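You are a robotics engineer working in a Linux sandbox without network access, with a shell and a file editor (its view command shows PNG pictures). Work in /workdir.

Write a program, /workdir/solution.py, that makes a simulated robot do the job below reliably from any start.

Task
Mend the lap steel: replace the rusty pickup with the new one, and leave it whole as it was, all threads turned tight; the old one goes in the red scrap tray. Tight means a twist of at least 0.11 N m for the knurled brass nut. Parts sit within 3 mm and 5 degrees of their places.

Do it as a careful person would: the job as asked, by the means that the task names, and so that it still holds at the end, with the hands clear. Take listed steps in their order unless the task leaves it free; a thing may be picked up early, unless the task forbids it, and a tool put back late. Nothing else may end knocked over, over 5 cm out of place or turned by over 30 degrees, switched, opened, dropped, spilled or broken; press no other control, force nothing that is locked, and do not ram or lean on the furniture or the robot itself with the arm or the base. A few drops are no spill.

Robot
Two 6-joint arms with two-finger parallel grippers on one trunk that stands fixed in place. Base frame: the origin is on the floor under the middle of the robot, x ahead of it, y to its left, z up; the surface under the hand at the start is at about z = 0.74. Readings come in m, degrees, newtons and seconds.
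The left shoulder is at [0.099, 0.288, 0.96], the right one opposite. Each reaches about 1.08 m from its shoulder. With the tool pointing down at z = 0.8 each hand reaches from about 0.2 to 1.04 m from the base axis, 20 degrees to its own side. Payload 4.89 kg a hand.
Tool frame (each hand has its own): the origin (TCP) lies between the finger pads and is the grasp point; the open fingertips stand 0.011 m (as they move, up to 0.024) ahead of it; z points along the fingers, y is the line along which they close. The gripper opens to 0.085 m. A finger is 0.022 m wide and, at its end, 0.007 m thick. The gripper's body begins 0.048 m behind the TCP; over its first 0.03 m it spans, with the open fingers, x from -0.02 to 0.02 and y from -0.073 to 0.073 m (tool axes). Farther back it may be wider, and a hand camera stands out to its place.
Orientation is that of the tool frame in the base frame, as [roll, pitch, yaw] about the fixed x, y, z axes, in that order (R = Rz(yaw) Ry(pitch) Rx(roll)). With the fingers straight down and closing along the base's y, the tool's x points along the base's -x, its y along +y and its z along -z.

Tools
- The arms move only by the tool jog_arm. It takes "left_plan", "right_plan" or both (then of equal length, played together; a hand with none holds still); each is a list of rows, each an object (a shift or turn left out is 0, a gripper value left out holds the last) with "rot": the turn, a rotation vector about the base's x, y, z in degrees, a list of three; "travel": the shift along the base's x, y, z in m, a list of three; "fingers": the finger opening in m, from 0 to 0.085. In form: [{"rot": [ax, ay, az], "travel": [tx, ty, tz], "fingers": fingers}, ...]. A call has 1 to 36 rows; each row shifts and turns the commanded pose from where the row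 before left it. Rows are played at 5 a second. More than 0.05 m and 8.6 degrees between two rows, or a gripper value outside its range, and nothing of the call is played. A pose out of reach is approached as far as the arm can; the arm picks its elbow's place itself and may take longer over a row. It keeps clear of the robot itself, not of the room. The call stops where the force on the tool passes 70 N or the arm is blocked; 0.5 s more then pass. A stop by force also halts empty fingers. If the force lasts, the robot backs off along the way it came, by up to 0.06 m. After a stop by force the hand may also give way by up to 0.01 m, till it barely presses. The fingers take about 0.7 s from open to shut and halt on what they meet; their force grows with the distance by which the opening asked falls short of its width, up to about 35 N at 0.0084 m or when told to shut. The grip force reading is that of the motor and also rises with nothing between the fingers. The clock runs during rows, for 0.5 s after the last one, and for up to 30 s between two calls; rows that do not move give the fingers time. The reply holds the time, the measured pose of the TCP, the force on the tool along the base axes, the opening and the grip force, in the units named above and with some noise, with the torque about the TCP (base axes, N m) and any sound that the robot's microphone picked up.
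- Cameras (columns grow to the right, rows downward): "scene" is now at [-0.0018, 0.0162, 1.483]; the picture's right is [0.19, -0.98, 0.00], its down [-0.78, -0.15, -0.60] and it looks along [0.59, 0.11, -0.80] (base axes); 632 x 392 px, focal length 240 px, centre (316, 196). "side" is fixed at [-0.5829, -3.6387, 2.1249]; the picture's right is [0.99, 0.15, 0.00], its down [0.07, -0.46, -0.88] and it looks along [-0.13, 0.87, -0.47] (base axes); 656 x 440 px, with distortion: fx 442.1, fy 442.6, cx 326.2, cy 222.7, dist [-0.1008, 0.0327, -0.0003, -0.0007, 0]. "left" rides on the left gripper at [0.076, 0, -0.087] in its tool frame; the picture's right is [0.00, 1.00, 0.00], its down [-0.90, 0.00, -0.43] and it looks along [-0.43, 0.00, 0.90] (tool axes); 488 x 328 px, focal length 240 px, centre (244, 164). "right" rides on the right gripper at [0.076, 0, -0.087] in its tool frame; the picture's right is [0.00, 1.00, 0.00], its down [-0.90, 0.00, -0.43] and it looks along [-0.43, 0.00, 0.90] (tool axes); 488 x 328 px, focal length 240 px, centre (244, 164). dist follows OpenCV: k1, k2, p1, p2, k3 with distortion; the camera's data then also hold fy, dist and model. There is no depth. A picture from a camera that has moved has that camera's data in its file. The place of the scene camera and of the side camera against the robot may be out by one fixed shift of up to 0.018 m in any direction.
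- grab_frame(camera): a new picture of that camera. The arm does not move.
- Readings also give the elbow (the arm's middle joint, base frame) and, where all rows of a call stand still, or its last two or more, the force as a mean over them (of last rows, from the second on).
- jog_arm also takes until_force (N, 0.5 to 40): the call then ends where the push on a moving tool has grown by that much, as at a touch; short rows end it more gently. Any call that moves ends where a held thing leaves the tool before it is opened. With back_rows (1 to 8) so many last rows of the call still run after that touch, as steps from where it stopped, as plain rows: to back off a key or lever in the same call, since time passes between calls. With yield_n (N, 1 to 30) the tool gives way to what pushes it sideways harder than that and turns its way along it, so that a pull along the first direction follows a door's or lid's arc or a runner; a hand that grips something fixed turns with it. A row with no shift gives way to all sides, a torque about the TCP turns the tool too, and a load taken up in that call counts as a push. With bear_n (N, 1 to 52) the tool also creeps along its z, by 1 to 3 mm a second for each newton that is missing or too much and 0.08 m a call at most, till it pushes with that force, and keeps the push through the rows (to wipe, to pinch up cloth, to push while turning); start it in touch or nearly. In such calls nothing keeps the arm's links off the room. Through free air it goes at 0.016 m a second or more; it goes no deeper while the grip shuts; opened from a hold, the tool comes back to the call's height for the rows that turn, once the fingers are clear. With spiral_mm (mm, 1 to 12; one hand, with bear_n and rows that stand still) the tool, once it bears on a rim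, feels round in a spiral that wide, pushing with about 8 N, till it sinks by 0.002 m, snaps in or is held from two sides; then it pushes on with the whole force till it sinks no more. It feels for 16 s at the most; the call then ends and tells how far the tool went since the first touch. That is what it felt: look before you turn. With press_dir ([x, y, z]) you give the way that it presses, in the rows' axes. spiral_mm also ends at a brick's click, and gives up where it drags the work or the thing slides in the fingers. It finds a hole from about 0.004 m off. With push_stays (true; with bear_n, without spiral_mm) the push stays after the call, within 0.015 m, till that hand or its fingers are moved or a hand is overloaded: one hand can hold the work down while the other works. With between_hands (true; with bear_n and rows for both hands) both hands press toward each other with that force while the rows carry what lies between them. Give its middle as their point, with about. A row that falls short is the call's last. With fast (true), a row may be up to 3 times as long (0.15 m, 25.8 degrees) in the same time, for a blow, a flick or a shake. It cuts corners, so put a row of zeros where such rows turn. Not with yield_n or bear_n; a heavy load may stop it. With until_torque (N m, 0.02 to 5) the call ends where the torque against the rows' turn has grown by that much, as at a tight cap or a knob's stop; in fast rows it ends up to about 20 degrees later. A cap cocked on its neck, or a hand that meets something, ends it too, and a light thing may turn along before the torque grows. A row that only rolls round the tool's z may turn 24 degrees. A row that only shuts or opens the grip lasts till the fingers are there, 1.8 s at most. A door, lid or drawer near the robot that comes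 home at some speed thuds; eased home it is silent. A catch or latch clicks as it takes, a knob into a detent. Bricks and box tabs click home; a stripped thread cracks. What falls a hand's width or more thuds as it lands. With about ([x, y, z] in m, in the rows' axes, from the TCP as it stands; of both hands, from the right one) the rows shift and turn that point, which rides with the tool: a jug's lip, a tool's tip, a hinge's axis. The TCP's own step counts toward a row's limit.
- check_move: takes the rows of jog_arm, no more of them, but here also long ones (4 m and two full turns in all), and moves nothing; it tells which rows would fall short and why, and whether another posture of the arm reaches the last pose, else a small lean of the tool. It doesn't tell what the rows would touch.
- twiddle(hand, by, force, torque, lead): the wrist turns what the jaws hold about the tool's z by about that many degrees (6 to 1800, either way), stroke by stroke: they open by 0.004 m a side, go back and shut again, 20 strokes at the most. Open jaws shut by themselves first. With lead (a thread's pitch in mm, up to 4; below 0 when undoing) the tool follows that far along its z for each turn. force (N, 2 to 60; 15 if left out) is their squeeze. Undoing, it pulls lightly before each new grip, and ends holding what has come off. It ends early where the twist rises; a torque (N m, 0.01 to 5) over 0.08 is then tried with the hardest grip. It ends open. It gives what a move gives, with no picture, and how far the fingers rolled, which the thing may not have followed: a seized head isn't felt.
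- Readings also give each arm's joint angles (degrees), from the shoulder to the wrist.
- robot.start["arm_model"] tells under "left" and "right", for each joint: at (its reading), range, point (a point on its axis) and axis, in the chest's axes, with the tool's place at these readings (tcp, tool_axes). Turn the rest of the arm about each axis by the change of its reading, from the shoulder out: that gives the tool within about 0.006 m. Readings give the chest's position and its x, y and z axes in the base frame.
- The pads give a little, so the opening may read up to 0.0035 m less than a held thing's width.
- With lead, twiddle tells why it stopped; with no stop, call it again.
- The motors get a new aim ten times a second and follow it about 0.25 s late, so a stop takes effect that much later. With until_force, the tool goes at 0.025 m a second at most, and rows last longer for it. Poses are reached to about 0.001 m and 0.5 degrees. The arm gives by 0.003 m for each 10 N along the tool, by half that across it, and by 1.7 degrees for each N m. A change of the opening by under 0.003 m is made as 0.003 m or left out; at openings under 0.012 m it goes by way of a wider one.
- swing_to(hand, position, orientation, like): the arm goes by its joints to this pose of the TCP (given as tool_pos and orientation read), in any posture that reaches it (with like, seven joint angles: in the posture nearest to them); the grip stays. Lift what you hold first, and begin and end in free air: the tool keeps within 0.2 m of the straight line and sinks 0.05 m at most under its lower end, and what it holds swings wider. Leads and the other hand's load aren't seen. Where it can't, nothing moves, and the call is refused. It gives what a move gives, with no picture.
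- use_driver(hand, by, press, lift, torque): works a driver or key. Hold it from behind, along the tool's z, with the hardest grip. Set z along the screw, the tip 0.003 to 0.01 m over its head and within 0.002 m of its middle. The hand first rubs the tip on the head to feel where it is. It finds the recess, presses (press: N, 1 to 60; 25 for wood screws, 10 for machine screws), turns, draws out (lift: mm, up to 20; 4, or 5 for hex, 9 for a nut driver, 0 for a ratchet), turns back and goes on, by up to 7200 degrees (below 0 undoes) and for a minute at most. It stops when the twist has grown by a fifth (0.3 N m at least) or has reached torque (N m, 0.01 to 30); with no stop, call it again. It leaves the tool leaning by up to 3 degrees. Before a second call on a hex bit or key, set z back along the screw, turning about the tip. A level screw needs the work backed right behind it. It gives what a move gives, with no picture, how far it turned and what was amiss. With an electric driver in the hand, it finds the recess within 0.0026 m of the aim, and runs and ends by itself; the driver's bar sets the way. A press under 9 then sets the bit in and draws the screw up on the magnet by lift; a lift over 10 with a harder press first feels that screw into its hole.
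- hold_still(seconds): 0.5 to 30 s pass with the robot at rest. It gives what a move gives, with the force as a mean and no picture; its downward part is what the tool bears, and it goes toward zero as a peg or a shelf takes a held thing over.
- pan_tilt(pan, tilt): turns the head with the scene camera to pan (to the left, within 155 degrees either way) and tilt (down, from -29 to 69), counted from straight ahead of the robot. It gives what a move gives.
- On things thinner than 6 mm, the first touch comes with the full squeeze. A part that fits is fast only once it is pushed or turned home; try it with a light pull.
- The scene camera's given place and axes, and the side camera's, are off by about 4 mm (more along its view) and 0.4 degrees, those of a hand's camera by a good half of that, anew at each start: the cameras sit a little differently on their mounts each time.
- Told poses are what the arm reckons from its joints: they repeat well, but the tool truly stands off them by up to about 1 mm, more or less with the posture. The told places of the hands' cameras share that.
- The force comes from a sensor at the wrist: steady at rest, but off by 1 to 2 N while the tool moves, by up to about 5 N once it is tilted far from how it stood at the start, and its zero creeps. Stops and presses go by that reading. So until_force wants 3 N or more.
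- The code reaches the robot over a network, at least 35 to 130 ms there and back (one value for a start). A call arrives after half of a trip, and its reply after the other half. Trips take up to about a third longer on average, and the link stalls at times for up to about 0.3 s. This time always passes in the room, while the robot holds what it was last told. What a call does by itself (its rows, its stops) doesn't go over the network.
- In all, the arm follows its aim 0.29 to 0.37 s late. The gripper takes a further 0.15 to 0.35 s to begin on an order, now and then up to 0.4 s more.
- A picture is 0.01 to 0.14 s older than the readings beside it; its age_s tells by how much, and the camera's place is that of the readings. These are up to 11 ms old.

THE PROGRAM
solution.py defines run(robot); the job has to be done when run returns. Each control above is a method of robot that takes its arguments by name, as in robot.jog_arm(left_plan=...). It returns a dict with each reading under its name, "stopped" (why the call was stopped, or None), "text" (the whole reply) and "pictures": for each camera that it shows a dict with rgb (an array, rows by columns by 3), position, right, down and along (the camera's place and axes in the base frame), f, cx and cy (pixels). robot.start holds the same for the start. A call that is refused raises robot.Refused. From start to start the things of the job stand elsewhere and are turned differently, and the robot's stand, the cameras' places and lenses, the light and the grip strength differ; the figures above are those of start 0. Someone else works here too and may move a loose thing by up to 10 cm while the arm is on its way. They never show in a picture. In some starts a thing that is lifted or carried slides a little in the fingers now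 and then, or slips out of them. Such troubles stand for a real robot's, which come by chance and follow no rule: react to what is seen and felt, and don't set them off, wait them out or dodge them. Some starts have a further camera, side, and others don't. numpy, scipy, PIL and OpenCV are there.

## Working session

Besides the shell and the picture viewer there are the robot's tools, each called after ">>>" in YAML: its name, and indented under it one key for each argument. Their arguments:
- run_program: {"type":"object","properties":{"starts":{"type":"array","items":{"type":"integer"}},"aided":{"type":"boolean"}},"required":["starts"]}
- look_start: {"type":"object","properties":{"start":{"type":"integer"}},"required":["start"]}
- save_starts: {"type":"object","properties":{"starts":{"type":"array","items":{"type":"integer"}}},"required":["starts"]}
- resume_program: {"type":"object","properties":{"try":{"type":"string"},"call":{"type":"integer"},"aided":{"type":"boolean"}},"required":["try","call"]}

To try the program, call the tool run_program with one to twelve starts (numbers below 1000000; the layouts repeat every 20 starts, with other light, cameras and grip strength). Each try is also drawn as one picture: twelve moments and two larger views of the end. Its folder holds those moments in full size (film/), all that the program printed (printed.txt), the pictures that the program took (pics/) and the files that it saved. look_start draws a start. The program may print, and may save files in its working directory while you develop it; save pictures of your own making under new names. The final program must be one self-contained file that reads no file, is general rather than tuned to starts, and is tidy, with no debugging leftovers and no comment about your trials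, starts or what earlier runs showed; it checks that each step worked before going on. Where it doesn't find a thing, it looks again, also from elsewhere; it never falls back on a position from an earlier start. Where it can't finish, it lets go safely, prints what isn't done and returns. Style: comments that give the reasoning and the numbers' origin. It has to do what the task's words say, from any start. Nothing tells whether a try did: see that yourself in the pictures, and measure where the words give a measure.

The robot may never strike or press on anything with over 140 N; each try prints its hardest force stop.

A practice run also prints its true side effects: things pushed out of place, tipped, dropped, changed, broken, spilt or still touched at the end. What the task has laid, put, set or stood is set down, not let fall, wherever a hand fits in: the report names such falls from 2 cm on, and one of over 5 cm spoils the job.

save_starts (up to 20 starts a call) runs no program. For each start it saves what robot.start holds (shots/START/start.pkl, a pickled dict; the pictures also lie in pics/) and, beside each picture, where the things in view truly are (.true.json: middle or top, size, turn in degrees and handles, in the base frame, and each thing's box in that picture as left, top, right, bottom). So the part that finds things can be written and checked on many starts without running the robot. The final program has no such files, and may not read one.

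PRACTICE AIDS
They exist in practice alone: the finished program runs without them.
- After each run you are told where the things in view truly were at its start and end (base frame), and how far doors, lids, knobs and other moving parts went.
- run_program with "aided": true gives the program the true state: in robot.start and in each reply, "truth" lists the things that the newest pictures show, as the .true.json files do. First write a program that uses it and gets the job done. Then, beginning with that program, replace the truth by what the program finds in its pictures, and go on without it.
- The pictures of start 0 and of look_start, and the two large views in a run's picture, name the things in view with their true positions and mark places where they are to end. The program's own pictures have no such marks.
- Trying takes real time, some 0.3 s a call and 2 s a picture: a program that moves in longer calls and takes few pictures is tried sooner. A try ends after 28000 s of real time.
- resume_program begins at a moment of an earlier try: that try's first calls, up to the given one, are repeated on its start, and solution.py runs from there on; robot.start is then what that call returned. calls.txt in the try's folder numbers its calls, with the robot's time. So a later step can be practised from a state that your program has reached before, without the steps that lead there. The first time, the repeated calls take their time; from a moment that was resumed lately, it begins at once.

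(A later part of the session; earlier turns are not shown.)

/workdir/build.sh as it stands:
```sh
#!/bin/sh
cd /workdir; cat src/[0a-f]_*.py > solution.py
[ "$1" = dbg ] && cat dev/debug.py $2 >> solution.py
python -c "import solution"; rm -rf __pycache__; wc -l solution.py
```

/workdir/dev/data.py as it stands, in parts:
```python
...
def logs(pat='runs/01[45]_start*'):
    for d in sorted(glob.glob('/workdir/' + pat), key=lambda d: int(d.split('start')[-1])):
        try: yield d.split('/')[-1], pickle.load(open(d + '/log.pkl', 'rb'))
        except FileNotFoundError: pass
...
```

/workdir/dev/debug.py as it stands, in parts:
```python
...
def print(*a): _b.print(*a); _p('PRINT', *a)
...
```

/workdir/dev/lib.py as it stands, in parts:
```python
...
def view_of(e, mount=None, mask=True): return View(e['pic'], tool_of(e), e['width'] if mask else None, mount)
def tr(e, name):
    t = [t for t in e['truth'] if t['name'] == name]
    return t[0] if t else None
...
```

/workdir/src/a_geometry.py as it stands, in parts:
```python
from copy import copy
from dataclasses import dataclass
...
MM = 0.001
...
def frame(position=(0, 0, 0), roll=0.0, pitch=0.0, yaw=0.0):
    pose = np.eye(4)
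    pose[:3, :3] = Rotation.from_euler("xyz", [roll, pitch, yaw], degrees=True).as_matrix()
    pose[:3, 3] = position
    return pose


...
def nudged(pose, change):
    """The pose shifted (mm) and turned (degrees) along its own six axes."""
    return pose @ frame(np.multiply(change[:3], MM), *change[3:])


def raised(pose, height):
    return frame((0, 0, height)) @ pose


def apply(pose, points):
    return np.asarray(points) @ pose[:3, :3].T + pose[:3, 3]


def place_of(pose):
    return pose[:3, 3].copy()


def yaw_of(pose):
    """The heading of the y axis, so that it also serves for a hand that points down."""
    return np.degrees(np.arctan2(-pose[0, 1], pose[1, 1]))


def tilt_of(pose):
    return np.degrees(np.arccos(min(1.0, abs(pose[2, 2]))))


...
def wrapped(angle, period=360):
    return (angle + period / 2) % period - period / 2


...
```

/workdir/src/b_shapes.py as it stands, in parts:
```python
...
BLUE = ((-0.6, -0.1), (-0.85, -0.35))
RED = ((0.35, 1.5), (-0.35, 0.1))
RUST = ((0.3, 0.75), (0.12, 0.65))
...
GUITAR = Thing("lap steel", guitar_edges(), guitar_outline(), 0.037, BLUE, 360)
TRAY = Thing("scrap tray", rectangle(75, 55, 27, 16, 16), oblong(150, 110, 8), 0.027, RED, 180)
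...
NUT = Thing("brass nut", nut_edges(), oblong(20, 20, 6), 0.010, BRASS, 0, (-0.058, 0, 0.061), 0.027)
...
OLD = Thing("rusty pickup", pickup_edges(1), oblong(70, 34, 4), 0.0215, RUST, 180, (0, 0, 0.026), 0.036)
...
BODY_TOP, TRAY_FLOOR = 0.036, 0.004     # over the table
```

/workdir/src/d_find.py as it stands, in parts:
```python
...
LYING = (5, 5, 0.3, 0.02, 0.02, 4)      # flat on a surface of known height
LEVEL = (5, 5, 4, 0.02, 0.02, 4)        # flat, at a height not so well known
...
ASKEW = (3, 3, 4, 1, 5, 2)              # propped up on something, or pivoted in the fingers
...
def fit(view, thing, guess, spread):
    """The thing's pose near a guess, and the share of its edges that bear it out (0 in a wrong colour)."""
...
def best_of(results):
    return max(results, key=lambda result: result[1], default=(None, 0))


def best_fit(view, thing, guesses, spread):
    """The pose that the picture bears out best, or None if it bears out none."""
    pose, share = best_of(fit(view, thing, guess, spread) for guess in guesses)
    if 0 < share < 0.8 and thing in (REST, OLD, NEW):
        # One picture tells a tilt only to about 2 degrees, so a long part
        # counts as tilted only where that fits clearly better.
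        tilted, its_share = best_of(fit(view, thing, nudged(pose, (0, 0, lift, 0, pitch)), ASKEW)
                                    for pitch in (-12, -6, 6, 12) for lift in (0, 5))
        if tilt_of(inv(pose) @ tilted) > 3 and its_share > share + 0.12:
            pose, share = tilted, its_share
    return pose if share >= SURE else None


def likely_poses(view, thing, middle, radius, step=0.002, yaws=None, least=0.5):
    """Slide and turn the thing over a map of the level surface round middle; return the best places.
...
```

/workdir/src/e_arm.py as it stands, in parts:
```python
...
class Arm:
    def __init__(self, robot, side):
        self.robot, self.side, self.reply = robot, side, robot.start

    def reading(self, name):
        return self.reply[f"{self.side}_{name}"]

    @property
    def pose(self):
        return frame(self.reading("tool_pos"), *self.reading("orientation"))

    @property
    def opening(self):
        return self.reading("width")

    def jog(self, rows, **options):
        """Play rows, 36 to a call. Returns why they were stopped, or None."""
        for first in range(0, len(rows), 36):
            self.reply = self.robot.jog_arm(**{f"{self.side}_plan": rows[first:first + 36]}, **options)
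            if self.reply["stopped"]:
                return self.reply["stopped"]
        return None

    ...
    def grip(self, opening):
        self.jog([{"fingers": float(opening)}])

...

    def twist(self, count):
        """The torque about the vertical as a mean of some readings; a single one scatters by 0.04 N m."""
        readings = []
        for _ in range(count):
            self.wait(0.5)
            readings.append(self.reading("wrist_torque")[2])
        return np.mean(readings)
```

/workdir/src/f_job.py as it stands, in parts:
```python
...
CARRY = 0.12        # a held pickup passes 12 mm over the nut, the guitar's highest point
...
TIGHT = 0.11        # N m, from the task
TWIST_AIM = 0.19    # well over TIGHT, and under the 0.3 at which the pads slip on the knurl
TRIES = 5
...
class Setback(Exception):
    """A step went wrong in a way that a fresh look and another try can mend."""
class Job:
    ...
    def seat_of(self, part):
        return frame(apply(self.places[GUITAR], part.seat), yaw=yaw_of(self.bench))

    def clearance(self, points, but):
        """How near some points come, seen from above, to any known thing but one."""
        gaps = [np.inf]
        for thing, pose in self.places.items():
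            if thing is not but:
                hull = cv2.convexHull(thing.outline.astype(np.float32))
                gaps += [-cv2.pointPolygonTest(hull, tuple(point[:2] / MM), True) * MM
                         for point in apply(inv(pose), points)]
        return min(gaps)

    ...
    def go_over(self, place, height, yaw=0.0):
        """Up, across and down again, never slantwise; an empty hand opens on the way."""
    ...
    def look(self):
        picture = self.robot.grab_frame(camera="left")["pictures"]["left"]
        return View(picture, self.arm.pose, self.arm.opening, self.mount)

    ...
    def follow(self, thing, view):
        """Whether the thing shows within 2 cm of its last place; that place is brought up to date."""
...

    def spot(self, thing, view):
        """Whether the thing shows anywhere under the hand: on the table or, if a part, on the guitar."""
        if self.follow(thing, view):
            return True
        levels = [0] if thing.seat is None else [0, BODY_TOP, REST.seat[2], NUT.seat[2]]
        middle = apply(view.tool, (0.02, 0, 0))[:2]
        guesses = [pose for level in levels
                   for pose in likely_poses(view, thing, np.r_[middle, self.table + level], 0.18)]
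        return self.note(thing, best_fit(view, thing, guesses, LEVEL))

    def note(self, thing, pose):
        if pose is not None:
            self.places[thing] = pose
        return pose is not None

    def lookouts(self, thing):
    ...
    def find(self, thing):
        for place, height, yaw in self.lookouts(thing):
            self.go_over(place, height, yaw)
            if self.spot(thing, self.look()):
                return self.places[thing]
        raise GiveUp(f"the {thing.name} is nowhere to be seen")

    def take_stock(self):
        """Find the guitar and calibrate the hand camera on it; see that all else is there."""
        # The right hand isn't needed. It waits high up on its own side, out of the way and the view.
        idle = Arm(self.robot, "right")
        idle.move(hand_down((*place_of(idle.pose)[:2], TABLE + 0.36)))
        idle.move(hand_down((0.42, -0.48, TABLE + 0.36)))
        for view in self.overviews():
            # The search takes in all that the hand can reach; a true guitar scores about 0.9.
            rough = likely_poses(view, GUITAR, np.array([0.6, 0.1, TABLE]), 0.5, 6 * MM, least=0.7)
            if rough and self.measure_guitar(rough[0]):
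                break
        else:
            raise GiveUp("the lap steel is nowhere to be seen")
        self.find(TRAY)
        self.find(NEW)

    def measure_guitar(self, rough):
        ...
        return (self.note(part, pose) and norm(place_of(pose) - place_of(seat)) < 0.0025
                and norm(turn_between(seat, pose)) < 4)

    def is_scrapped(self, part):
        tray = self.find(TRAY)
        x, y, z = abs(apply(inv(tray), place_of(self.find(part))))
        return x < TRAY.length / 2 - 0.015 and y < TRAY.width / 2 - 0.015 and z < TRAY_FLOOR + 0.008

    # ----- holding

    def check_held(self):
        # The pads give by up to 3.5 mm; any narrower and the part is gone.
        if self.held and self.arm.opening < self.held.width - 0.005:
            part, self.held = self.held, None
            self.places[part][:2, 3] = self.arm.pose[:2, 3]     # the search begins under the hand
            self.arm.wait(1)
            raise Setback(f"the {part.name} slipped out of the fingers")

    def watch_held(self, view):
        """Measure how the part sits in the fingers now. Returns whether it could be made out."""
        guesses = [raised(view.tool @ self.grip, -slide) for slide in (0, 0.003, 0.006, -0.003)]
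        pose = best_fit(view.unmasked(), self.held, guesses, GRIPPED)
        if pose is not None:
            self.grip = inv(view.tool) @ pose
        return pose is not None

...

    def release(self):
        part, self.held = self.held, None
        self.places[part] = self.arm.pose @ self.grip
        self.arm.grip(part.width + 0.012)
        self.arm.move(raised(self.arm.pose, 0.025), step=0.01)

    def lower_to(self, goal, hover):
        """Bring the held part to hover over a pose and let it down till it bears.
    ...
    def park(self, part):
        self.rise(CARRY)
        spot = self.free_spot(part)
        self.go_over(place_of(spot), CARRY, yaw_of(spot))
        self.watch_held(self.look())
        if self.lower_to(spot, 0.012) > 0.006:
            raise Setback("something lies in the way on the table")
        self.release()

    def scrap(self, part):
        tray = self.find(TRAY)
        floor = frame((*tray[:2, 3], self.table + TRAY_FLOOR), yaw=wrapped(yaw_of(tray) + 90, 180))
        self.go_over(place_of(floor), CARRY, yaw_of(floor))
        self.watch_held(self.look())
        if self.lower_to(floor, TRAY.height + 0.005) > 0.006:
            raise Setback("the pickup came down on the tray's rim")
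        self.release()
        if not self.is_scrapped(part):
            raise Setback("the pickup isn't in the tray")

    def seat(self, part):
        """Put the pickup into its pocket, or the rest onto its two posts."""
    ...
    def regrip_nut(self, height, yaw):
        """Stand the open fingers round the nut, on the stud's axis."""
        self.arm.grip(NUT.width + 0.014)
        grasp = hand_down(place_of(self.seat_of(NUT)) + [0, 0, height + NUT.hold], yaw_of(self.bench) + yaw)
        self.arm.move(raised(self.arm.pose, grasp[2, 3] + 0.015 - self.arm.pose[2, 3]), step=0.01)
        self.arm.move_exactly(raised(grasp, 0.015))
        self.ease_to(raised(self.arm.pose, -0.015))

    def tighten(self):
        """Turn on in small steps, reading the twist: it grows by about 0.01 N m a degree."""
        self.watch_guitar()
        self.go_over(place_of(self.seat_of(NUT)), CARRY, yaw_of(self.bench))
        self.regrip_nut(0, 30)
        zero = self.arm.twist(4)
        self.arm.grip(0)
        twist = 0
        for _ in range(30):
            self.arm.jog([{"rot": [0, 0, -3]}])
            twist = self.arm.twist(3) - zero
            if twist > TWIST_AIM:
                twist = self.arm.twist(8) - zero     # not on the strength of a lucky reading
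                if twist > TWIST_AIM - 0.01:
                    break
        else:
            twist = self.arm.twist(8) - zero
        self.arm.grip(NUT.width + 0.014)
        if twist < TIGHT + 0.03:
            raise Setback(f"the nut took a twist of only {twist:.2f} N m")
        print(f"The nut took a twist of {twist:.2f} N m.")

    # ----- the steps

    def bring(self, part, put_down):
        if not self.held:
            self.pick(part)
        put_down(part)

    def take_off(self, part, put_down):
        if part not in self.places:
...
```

View /workdir/view/a.png

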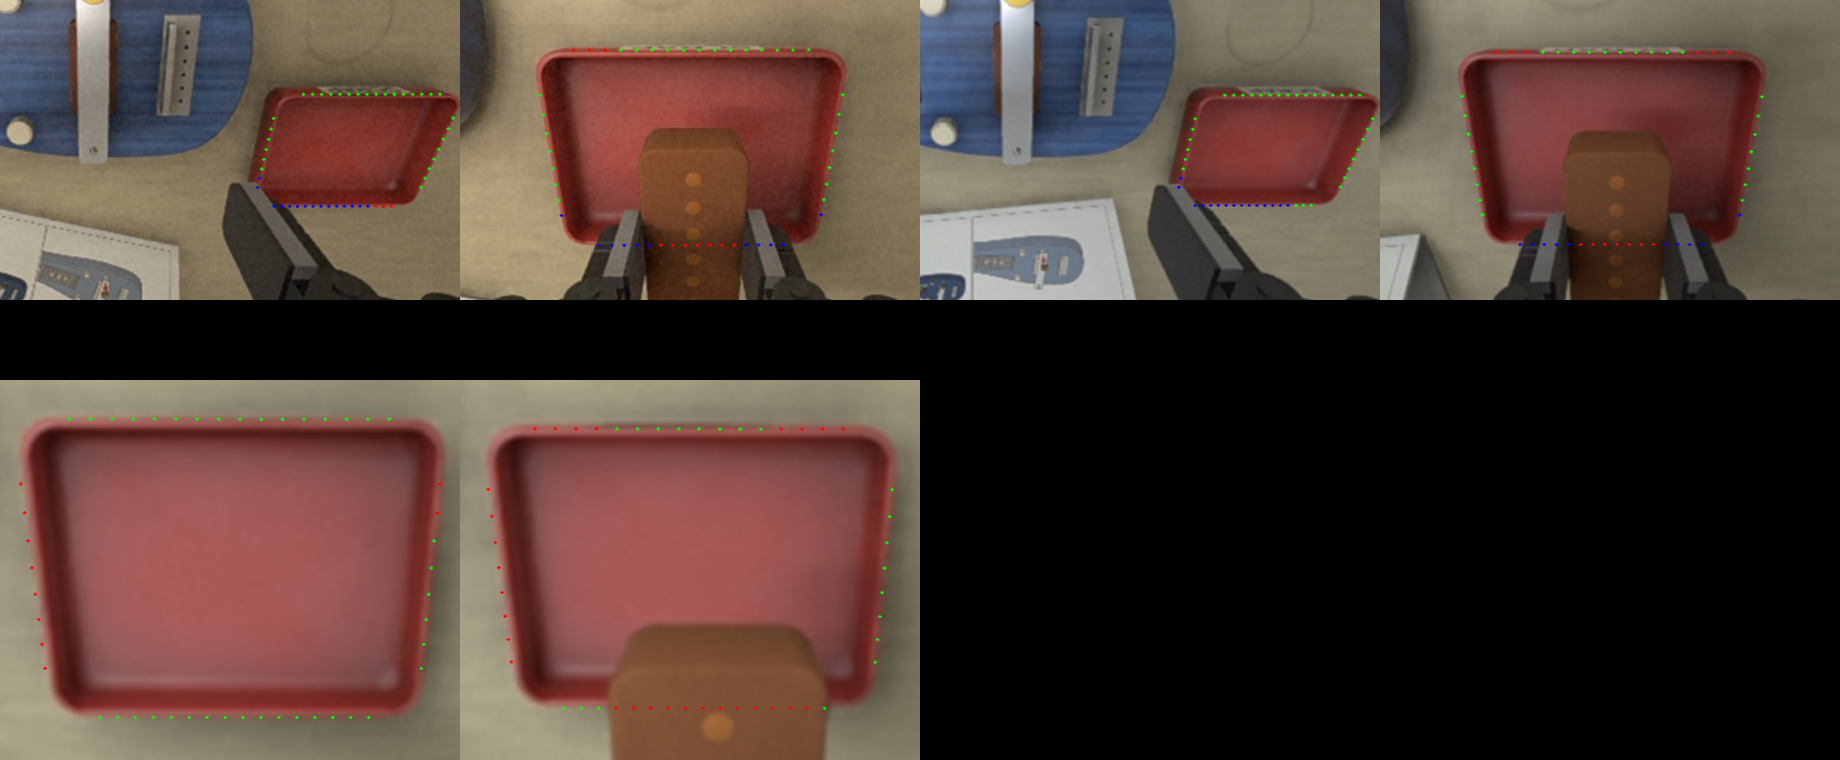

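```bash
cd /workdir/src && python - <<'E'
def sub(p, *pairs):
    s=open(p).read()
    for a,b in pairs:
        if isinstance(a,tuple):
            i=s.index(a[0]); j=s.index(a[1],i); s=s[:i]+b+s[j:]
        else:
            assert s.count(a)==1,(a,s.count(a)); s=s.replace(a,b)
    open(p,'w').write(s)
open('../dev/sub.py','w').write('''def sub(p, *pairs):
    p='/workdir/src/'+p; s=open(p).read()
    for a,b in pairs:
        if isinstance(a,tuple):
            i=s.index(a[0]); j=s.index(a[1],i); s=s[:i]+b+s[j:]
        else:
            assert s.count(a)==1,(a,s.count(a)); s=s.replace(a,b)
    open(p,'w').write(s)
''')
sub('a_geometry.py',("from copy import copy","from contextlib import suppress\nfrom copy import copy"))
sub('b_shapes.py',("RED = ((0.35,","RED = ((0.25,"))
sub('d_find.py',(("    if 0 < share < 0.8 and thing in","    return pose if share"),'''    # One picture tells a height only to 1 or 2 % of its distance, and a tilt to 2 degrees.
    # So a part counts as propped up or tilted only where that fits clearly better.
    if thing.seat is not None and 0.3 < share < 0.85:
        other, its_share = fit(view, thing, pose, LEVEL)
        if its_share > share + 0.1:
            pose, share = other, its_share
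        other, its_share = best_of(fit(view, thing, nudged(pose, (0, 0, lift, 0, pitch)), ASKEW)
                                   for pitch in (-12, -6, 6, 12) for lift in (0, 5))
        if thing.period and its_share > share + 0.1 and tilt_of(inv(pose) @ other) > 3:
            pose, share = other, its_share
'''))
sub('e_arm.py',(("    def twist(self","\n\n\n"),'''    @property
    def twist(self):
        """The torque about the vertical; in touch, a reading scatters by 0.03 N m."""
        return self.reading("wrist_torque")[2]'''))
sub('f_job.py',
("TWIST_AIM = 0.19    # well over TIGHT, and under the 0.3 at which the pads slip on the knurl","TWIST_AIM = 0.26    # finger-tight with a margin; the pads slip at 0.01 N m for each newton of grip"),
(("    def spot(self","    def note("),'''    def spot(self, thing, view):
        """Whether the thing shows anywhere under the hand; its place is brought up to date."""
        x, y, _ = apply(view.tool, (0.02, 0, 0))
        if thing is TRAY:   # its colour and outline place it well enough, even behind a held pickup
            poses = likely_poses(view, TRAY, np.array([x, y, self.table]), 0.18, least=0.8)
            return self.note(TRAY, poses[0] if poses else None)
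        if self.follow(thing, view):
            return True
        # A part that has slipped out may lie on the guitar, the pickup or the rest as well.
        levels = [0] if thing is GUITAR else [0, BODY_TOP, OLD.seat[2] + OLD.height, NUT.seat[2]]
        guesses = [raised(pose, TRAY_FLOOR * self.in_tray(pose)) for level in levels
                   for pose in likely_poses(view, thing, np.array([x, y, self.table + level]), 0.18)]
        return self.note(thing, best_fit(view, thing, guesses, LYING))

'''),
("    def clearance(self",'''    def in_tray(self, pose):
        if TRAY not in self.places:
            return False
        inside = (TRAY.length / 2 - 0.01, TRAY.width / 2 - 0.01, TRAY.height / 2)
        return bool(np.all(abs(apply(inv(self.places[TRAY]), place_of(pose))) < inside))

    def clearance(self'''),
(("        tray = self.find(TRAY)\n        x, y, z","\n    # ----- holding"),'''        self.find(TRAY)
        return self.in_tray(self.find(part))
'''),
('''    def release(self):
        part, self.held = self.held, None
        self.places[part] = self.arm.pose @ self.grip
''','''    def release(self, pose):
        part, self.held = self.held, None
        self.places[part] = pose
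'''),
('''on the table")
        self.release()''','''on the table")
        self.release(spot)'''),
(("    def scrap(self","        if self.lower_to(floor"),'''    def scrap(self, part):
        self.go_over(place_of(self.places[TRAY]), CARRY, yaw_of(self.bench))
        view = self.look()
        self.watch_held(view)
        tray = self.places[TRAY] if self.spot(TRAY, view) else self.find(TRAY)
        floor = frame((*tray[:2, 3], self.table + TRAY_FLOOR), yaw=wrapped(yaw_of(tray), 90))
        self.go_over(place_of(floor), CARRY, yaw_of(floor))
'''),
('''rim")
        self.release()''','''rim")
        self.release(floor)'''),
('''home")
        self.release()''','''home")
        self.release(seat)'''),
("                self.release()","                self.release(self.arm.pose @ self.grip)"),
(("    def tighten(self","    # ----- the steps"),'''    def tighten(self):
        """Turn on in small steps, reading the twist after each: it grows by 0.015 N m a degree."""
        self.go_over(place_of(self.seat_of(NUT)), CARRY, yaw_of(self.bench))
        self.regrip_nut(0, 30)
        zero = self.arm.twist
        self.arm.grip(0)
        readings, narrowest, twist = [0], self.arm.opening, 0
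        for _ in range(30):
            self.arm.jog([{"rot": [0, 0, -3]}])
            readings.append(self.arm.twist - zero)
            twist = max(twist, np.mean(readings[-2:]))      # never on the strength of one reading
            narrowest = min(narrowest, self.arm.opening)
            slipping = self.arm.opening > narrowest + 0.3 * MM      # the pads ride up over the knurl
            if twist > TWIST_AIM or (slipping and twist > 1.8 * TIGHT):
                break
        self.arm.grip(NUT.width + 0.014)
        if twist < 1.3 * TIGHT:
            raise Setback(f"the nut took a twist of only {twist:.2f} N m")
        print(f"The nut took a twist of {twist:.2f} N m.")

'''))
E
cd ../dev; cat > t6.py <<'E'
from lib import *
_, CAL = pickle.load(open('ba2.pkl', 'rb'))
R = {}
def score(v, mid):
    lo, hi = 0.3, 2
    for _ in range(5):
        m = (lo + hi) / 2
        if likely_poses(v, TRAY, mid, .02, yaws=np.arange(0, 180, 3), least=m): lo = m
        else: hi = m
    return lo
for n, L in list(logs())[::2]:
    mount, g, d = CAL[n]
    for e in [e for e in L if e['tag'] in ('after rusty pickup', 'carried rusty pickup')]:
        t = tr(e, 'red scrap tray'); v = view_of(e, mount); p = likely_poses(v, TRAY, np.r_[e['pos'][:2], .74], .18, least=.5)[0]
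        R.setdefault(e['tag'], []).append(np.r_[(place_of(p) - t['centre'])[:2] * 1000, wrapped(yaw_of(p) - t['yaw'], 180), score(v, place_of(p))])
for k, a in R.items(): print(k, np.min(a, 0), np.max(a, 0))
E
python t6.py; ../build.sh dbg
cat > /workdir/dev/rep.py <<'E'
import sys, glob, re, numpy as np
for d in sorted(sum([glob.glob(f'/workdir/runs/{a}_start*') for a in sys.argv[1:]], []), key=lambda d: int(d.split('start')[-1])):
    T = open(d + '/out.txt').read().split('\n'); out = []; step = ''
    for i, l in enumerate(T):
        if l.startswith('>> attempt'): step = l[11:]
        if l.startswith('>> lower_to') and step in ('fit the new pickup', 'put the hand rest back', 'run the nut down'):
            g = np.array(eval(re.search(r'\[.*?\]', l)[0])); gy = float(re.search(r'yaw (\S+)', l)[1])
            j = next((j for j in range(i, len(T)) if T[j].startswith(('<< lower_to', 'PRINT'))), None)
            if T[j].startswith('PRINT'): continue
            f = T[j - 2]; m = re.search(r'q=(\S+) (\[.*?\]) yaw (\S+) tilt (\S+)', f)
            out.append(step.split()[-2 if 'fit' not in step else -1] + (f' {np.round(np.array(eval(m[2])) - g, 1).tolist()} {float(m[3]) - gy:.1f}' if m else ' None'))
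    print(d.split('/')[-1], ' | '.join(out), 'spirals', sum('spiral_mm' in l for l in T), 'nofit', sum('FIT' in l and 'None' in l for l in T), 'minq', min(float(re.search(r'q=(\S+)', l)[1]) for l in T if 'FIT' in l and 'None' not in l), 'g', max(float(re.search(r' g=(\S+)', l)[1]) for l in T if ' g=' in l))
E
```

```text
carried rusty pickup [-1.9  0.  -3.   1.1] [0.4  0.8  3.   1.15]
after rusty pickup [-1.2  -1.   -3.    1.47] [0.4  1.2  0.   1.52]
1066 solution.py
```

>>> run_program:
  starts: [22,23,24,25,26,27,28,29,30,31]

```text
start 22: the program ran to its end; ended at 517 s after 248 calls; force stops 0; side effects: none; picture: runs/018_start22/film.png
truly, at the start (base frame, m): new pickup middle [0.463, 0.233, 0.751], turned -166.0 degrees; hand rest middle [0.625, 0.05, 0.796], turned -90.0 degrees; knurled brass nut middle [0.567, 0.05, 0.806], turned -90.0 degrees; rusty pickup middle [0.625, 0.05, 0.777], turned -90.0 degrees; scrap top [0.705, 0.275, 0.744], turned -90.0 degrees; lap steel guitar middle [0.625, -0.161, 0.774], turned -90.0 degrees; leaflet middle [0.886, -0.051, 0.873], turned -84.0 degrees; red scrap tray middle [0.705, 0.275, 0.754], turned -90.0 degrees
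truly, at the end (base frame, m): new pickup middle [0.444, 0.15, 0.751], turned -90.0 degrees; hand rest middle [0.444, -0.05, 0.745], turned -90.0 degrees; knurled brass nut middle [0.445, 0.05, 0.745], turned -74.0 degrees; rusty pickup middle [0.705, 0.274, 0.755], turned -90.0 degrees; scrap top [0.705, 0.275, 0.744], turned -90.0 degrees; red scrap tray middle [0.705, 0.275, 0.754], turned -90.0 degrees; lap steel guitar middle [0.625, -0.161, 0.774], turned -90.0 degrees; yellow plug middle [0.511, -0.701, 0.746], turned -90.0 degrees; yellow lead middle [0.38, -0.728, 0.743]
Setback in 'take the hand rest off': the hand rest slipped out of the fingers.
Setback in 'fit the new pickup': the new pickup slipped out of the fingers.
Setback in 'fit the new pickup': the new pickup doesn't sit in its place.
Setback in 'fit the new pickup': the new pickup doesn't sit in its place.
Setback in 'fit the new pickup': the new pickup slipped out of the fingers.
Setback in 'fit the new pickup': the new pickup didn't go home.
Stopped: 5 tries came to nothing. Not done: fit the new pickup; put the hand rest back; run the nut down; tighten the nut; check the whole.

start 23: the program ran to its end; ended at 641 s after 234 calls; force stops 0; side effects: none; picture: runs/018_start23/film.png
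truly, at the start (base frame, m): new pickup middle [0.524, 0.294, 0.751], turned -155.0 degrees; hand rest middle [0.675, 0.05, 0.796], turned -90.0 degrees; knurled brass nut middle [0.617, 0.05, 0.806], turned -90.0 degrees; rusty pickup middle [0.675, 0.05, 0.777], turned -90.0 degrees; scrap top [0.755, 0.275, 0.744], turned -90.0 degrees; lap steel guitar middle [0.675, -0.161, 0.774], turned -90.0 degrees; leaflet middle [0.936, -0.064, 0.873], turned -83.0 degrees; red scrap tray middle [0.755, 0.275, 0.754], turned -90.0 degrees
truly, at the end (base frame, m): new pickup middle [0.674, 0.05, 0.777], turned -90.0 degrees; hand rest middle [0.674, 0.05, 0.796], turned -90.0 degrees; knurled brass nut middle [0.616, 0.05, 0.806], turned -111.0 degrees; rusty pickup middle [0.755, 0.275, 0.755], turned -93.0 degrees; scrap top [0.755, 0.275, 0.744], turned -90.0 degrees; lap steel guitar middle [0.674, -0.161, 0.774], turned -90.0 degrees; red scrap tray middle [0.755, 0.275, 0.754], turned -90.0 degrees; leaflet middle [0.936, -0.064, 0.873], turned -83.0 degrees; yellow lead middle [0.43, -0.728, 0.743]; yellow plug middle [0.561, -0.701, 0.746], turned -90.0 degrees
The nut took a twist of 0.27 N m.
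The lap steel is mended, and the rusty pickup lies in the scrap tray.

start 24: the program ran to its end; ended at 634 s after 244 calls; force stops 0; side effects: none; picture: runs/018_start24/film.png
truly, at the start (base frame, m): new pickup middle [0.511, 0.177, 0.751], turned -16.0 degrees; hand rest middle [0.675, 0.1, 0.796], turned -90.0 degrees; knurled brass nut middle [0.617, 0.1, 0.806], turned -90.0 degrees; rusty pickup middle [0.675, 0.1, 0.777], turned -90.0 degrees; scrap top [0.755, 0.325, 0.744], turned -90.0 degrees; lap steel guitar middle [0.675, -0.111, 0.774], turned -90.0 degrees; red scrap tray middle [0.755, 0.325, 0.754], turned -90.0 degrees
truly, at the end (base frame, m): new pickup middle [0.674, 0.1, 0.777], turned -90.0 degrees; hand rest middle [0.674, 0.1, 0.796], turned -90.0 degrees; knurled brass nut middle [0.616, 0.1, 0.806], turned -118.0 degrees; rusty pickup middle [0.754, 0.327, 0.755], turned -87.0 degrees; scrap top [0.755, 0.325, 0.744], turned -90.0 degrees; lap steel guitar middle [0.674, -0.111, 0.774], turned -90.0 degrees; red scrap tray middle [0.755, 0.325, 0.754], turned -90.0 degrees; leaflet middle [0.963, -0.072, 0.873], turned -93.0 degrees; yellow lead middle [0.43, -0.678, 0.743]; yellow plug middle [0.561, -0.651, 0.746], turned -90.0 degrees; yellow plug middle [0.561, -0.705, 0.746], turned -90.0 degrees
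Setback in 'take the nut off': the brass nut slipped out of the fingers.
The nut took a twist of 0.21 N m.
The lap steel is mended, and the rusty pickup lies in the scrap tray.

start 25: the program ran to its end; ended at 635 s after 234 calls; force stops 0; side effects: none; picture: runs/018_start25/film.png
truly, at the start (base frame, m): new pickup middle [0.356, -0.004, 0.751], turned -167.0 degrees; hand rest middle [0.575, 0.05, 0.796], turned -90.0 degrees; knurled brass nut middle [0.517, 0.05, 0.806], turned -90.0 degrees; rusty pickup middle [0.575, 0.05, 0.777], turned -90.0 degrees; scrap top [0.655, 0.275, 0.744], turned -90.0 degrees; red scrap tray middle [0.655, 0.275, 0.754], turned -90.0 degrees; leaflet middle [0.833, -0.12, 0.873], turned -98.0 degrees; lap steel guitar middle [0.575, -0.161, 0.774], turned -90.0 degrees
truly, at the end (base frame, m): new pickup middle [0.574, 0.051, 0.777], turned -90.0 degrees; hand rest middle [0.574, 0.05, 0.796], turned -91.0 degrees; knurled brass nut middle [0.516, 0.05, 0.806], turned -114.0 degrees; rusty pickup middle [0.655, 0.277, 0.755], turned -87.0 degrees; scrap top [0.655, 0.275, 0.744], turned -90.0 degrees; lap steel guitar middle [0.575, -0.161, 0.774], turned -90.0 degrees; red scrap tray middle [0.655, 0.275, 0.754], turned -90.0 degrees; leaflet middle [0.833, -0.12, 0.873], turned -98.0 degrees; yellow plug middle [0.461, -0.701, 0.746], turned -90.0 degrees; yellow lead middle [0.33, -0.728, 0.743]; yellow plug middle [0.461, -0.755, 0.746], turned -90.0 degrees
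The nut took a twist of 0.22 N m.
The lap steel is mended, and the rusty pickup lies in the scrap tray.

start 26: the program ran to its end; ended at 664 s after 244 calls; force stops 0; side effects: none; picture: runs/018_start26/film.png
truly, at the start (base frame, m): new pickup middle [0.524, -0.013, 0.751], turned 27.0 degrees; hand rest middle [0.675, 0.05, 0.796], turned -90.0 degrees; knurled brass nut middle [0.617, 0.05, 0.806], turned -90.0 degrees; rusty pickup middle [0.675, 0.05, 0.777], turned -90.0 degrees; scrap top [0.643, 0.328, 0.744], turned -48.0 degrees; lap steel guitar middle [0.675, -0.161, 0.774], turned -90.0 degrees; red scrap tray middle [0.643, 0.328, 0.754], turned -48.0 degrees
truly, at the end (base frame, m): new pickup middle [0.674, 0.05, 0.777], turned 90.0 degrees; hand rest middle [0.673, 0.05, 0.796], turned -90.0 degrees; knurled brass nut middle [0.616, 0.05, 0.806], turned -111.0 degrees; rusty pickup middle [0.644, 0.326, 0.755], turned -51.0 degrees; scrap top [0.643, 0.328, 0.744], turned -48.0 degrees; lap steel guitar middle [0.674, -0.16, 0.774], turned -90.0 degrees; red scrap tray middle [0.643, 0.328, 0.754], turned -48.0 degrees; leaflet middle [0.96, 0.104, 0.873], turned -90.0 degrees; yellow lead middle [0.43, -0.728, 0.743]; yellow plug middle [0.561, -0.701, 0.746], turned -90.0 degrees
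The nut took a twist of 0.30 N m.
The lap steel is mended, and the rusty pickup lies in the scrap tray.

start 27: the program ran to its end; ended at 641 s after 240 calls; force stops 0; side effects: none; picture: runs/018_start27/film.png
truly, at the start (base frame, m): new pickup middle [0.449, 0.067, 0.751], turned 89.0 degrees; hand rest middle [0.675, 0.05, 0.796], turned -90.0 degrees; knurled brass nut middle [0.617, 0.05, 0.806], turned -90.0 degrees; rusty pickup middle [0.675, 0.05, 0.777], turned -90.0 degrees; scrap top [0.755, 0.275, 0.744], turned -90.0 degrees; lap steel guitar middle [0.675, -0.161, 0.774], turned -90.0 degrees; red scrap tray middle [0.755, 0.275, 0.754], turned -90.0 degrees; leaflet middle [0.898, -0.128, 0.873], turned -90.0 degrees
truly, at the end (base frame, m): new pickup middle [0.675, 0.05, 0.777], turned 90.0 degrees; hand rest middle [0.674, 0.05, 0.796], turned -90.0 degrees; knurled brass nut middle [0.616, 0.05, 0.806], turned -110.0 degrees; rusty pickup middle [0.756, 0.275, 0.755], turned -87.0 degrees; scrap top [0.755, 0.275, 0.744], turned -90.0 degrees; lap steel guitar middle [0.674, -0.161, 0.774], turned -90.0 degrees; red scrap tray middle [0.755, 0.275, 0.754], turned -90.0 degrees; leaflet middle [0.898, -0.128, 0.873], turned -90.0 degrees; yellow lead middle [0.43, -0.728, 0.743]; yellow plug middle [0.561, -0.701, 0.746], turned -90.0 degrees
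The nut took a twist of 0.25 N m.
The lap steel is mended, and the rusty pickup lies in the scrap tray.

start 28: the program ran to its end; ended at 633 s after 234 calls; force stops 0; side effects: none; picture: runs/018_start28/film.png
truly, at the start (base frame, m): new pickup middle [0.423, 0.121, 0.751], turned -110.0 degrees; hand rest middle [0.575, 0.05, 0.796], turned -90.0 degrees; knurled brass nut middle [0.517, 0.05, 0.806], turned -90.0 degrees; rusty pickup middle [0.575, 0.05, 0.777], turned -90.0 degrees; scrap top [0.655, 0.275, 0.744], turned -90.0 degrees; red scrap tray middle [0.655, 0.275, 0.754], turned -90.0 degrees; lap steel guitar middle [0.575, -0.161, 0.774], turned -90.0 degrees; leaflet middle [0.856, 0.008, 0.873], turned -88.0 degrees
truly, at the end (base frame, m): new pickup middle [0.574, 0.05, 0.777], turned -90.0 degrees; hand rest middle [0.573, 0.05, 0.796], turned -90.0 degrees; knurled brass nut middle [0.516, 0.05, 0.806], turned -109.0 degrees; rusty pickup middle [0.655, 0.275, 0.755], turned -93.0 degrees; scrap top [0.655, 0.275, 0.744], turned -90.0 degrees; lap steel guitar middle [0.574, -0.161, 0.774], turned -90.0 degrees; red scrap tray middle [0.655, 0.275, 0.754], turned -90.0 degrees; leaflet middle [0.856, 0.008, 0.873], turned -88.0 degrees; yellow plug middle [0.461, -0.701, 0.746], turned -90.0 degrees; yellow lead middle [0.33, -0.728, 0.743]; yellow plug middle [0.461, -0.755, 0.746], turned -90.0 degrees
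The nut took a twist of 0.23 N m.
The lap steel is mended, and the rusty pickup lies in the scrap tray.

start 29: the program ran to its end; ended at 628 s after 237 calls; force stops 0; side effects: none; picture: runs/018_start29/film.png
truly, at the start (base frame, m): new pickup middle [0.469, 0.293, 0.751], turned -74.0 degrees; hand rest middle [0.625, 0.05, 0.796], turned -90.0 degrees; knurled brass nut middle [0.567, 0.05, 0.806], turned -90.0 degrees; rusty pickup middle [0.625, 0.05, 0.777], turned -90.0 degrees; scrap top [0.705, 0.275, 0.744], turned -90.0 degrees; lap steel guitar middle [0.625, -0.161, 0.774], turned -90.0 degrees; red scrap tray middle [0.705, 0.275, 0.754], turned -90.0 degrees; leaflet middle [0.882, 0.083, 0.873], turned -92.0 degrees
truly, at the end (base frame, m): new pickup middle [0.623, 0.05, 0.777], turned -90.0 degrees; hand rest middle [0.624, 0.05, 0.796], turned -90.0 degrees; knurled brass nut middle [0.566, 0.05, 0.806], turned -109.0 degrees; rusty pickup middle [0.705, 0.276, 0.755], turned -93.0 degrees; scrap top [0.705, 0.275, 0.744], turned -90.0 degrees; lap steel guitar middle [0.624, -0.16, 0.774], turned -90.0 degrees; leaflet middle [0.882, 0.083, 0.873], turned -92.0 degrees; red scrap tray middle [0.705, 0.275, 0.754], turned -90.0 degrees; yellow plug middle [0.511, -0.701, 0.746], turned -90.0 degrees; yellow lead middle [0.38, -0.728, 0.743]
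The nut took a twist of 0.21 N m.
The lap steel is mended, and the rusty pickup lies in the scrap tray.

start 30: the program ran to its end; ended at 702 s after 284 calls; force stops 0; side effects: none; picture: runs/018_start30/film.png
truly, at the start (base frame, m): new pickup middle [0.458, 0.172, 0.751], turned -174.0 degrees; hand rest middle [0.575, 0.05, 0.796], turned -90.0 degrees; knurled brass nut middle [0.517, 0.05, 0.806], turned -90.0 degrees; rusty pickup middle [0.575, 0.05, 0.777], turned -90.0 degrees; scrap top [0.591, 0.297, 0.744], turned 131.0 degrees; red scrap tray middle [0.591, 0.297, 0.754], turned 131.0 degrees; lap steel guitar middle [0.575, -0.161, 0.774], turned -90.0 degrees; leaflet middle [0.851, -0.062, 0.873], turned -93.0 degrees
truly, at the end (base frame, m): new pickup middle [0.574, 0.05, 0.777], turned -90.0 degrees; hand rest middle [0.574, 0.05, 0.796], turned -90.0 degrees; knurled brass nut middle [0.516, 0.05, 0.806], turned -125.0 degrees; rusty pickup middle [0.59, 0.295, 0.755], turned -51.0 degrees; scrap top [0.591, 0.297, 0.744], turned 131.0 degrees; lap steel guitar middle [0.574, -0.16, 0.774], turned -90.0 degrees; red scrap tray middle [0.591, 0.297, 0.754], turned 131.0 degrees; leaflet middle [0.851, -0.062, 0.873], turned -93.0 degrees; yellow plug middle [0.461, -0.701, 0.746], turned -90.0 degrees; yellow lead middle [0.33, -0.728, 0.743]; yellow plug middle [0.461, -0.755, 0.746], turned -90.0 degrees
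Setback in 'take the nut off': the brass nut slipped out of the fingers.
Setback in 'take the nut off': the brass nut slipped out of the fingers.
Setback in 'take the nut off': the brass nut slipped out of the fingers.
Setback in 'put the hand rest back': the hand rest slipped out of the fingers.
The nut took a twist of 0.30 N m.
The lap steel is mended, and the rusty pickup lies in the scrap tray.

start 31: the program ran to its end; ended at 642 s after 238 calls; force stops 0; side effects: none; picture: runs/018_start31/film.png
truly, at the start (base frame, m): new pickup middle [0.509, 0.262, 0.751], turned 118.0 degrees; hand rest middle [0.575, 0.05, 0.796], turned -90.0 degrees; knurled brass nut middle [0.517, 0.05, 0.806], turned -90.0 degrees; rusty pickup middle [0.575, 0.05, 0.777], turned -90.0 degrees; scrap top [0.655, 0.275, 0.744], turned -90.0 degrees; lap steel guitar middle [0.575, -0.161, 0.774], turned -90.0 degrees; red scrap tray middle [0.655, 0.275, 0.754], turned -90.0 degrees; leaflet middle [0.859, 0.035, 0.873], turned -88.0 degrees
truly, at the end (base frame, m): new pickup middle [0.573, 0.05, 0.777], turned 90.0 degrees; hand rest middle [0.574, 0.05, 0.796], turned -90.0 degrees; knurled brass nut middle [0.516, 0.05, 0.806], turned -128.0 degrees; rusty pickup middle [0.654, 0.276, 0.755], turned -87.0 degrees; scrap top [0.655, 0.275, 0.744], turned -90.0 degrees; lap steel guitar middle [0.574, -0.161, 0.774], turned -90.0 degrees; red scrap tray middle [0.655, 0.275, 0.754], turned -90.0 degrees; leaflet middle [0.859, 0.035, 0.873], turned -88.0 degrees; yellow plug middle [0.461, -0.701, 0.746], turned -90.0 degrees; yellow lead middle [0.33, -0.728, 0.743]; yellow plug middle [0.461, -0.755, 0.746], turned -90.0 degrees
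The nut took a twist of 0.28 N m.
The lap steel is mended, and the rusty pickup lies in the scrap tray.
```

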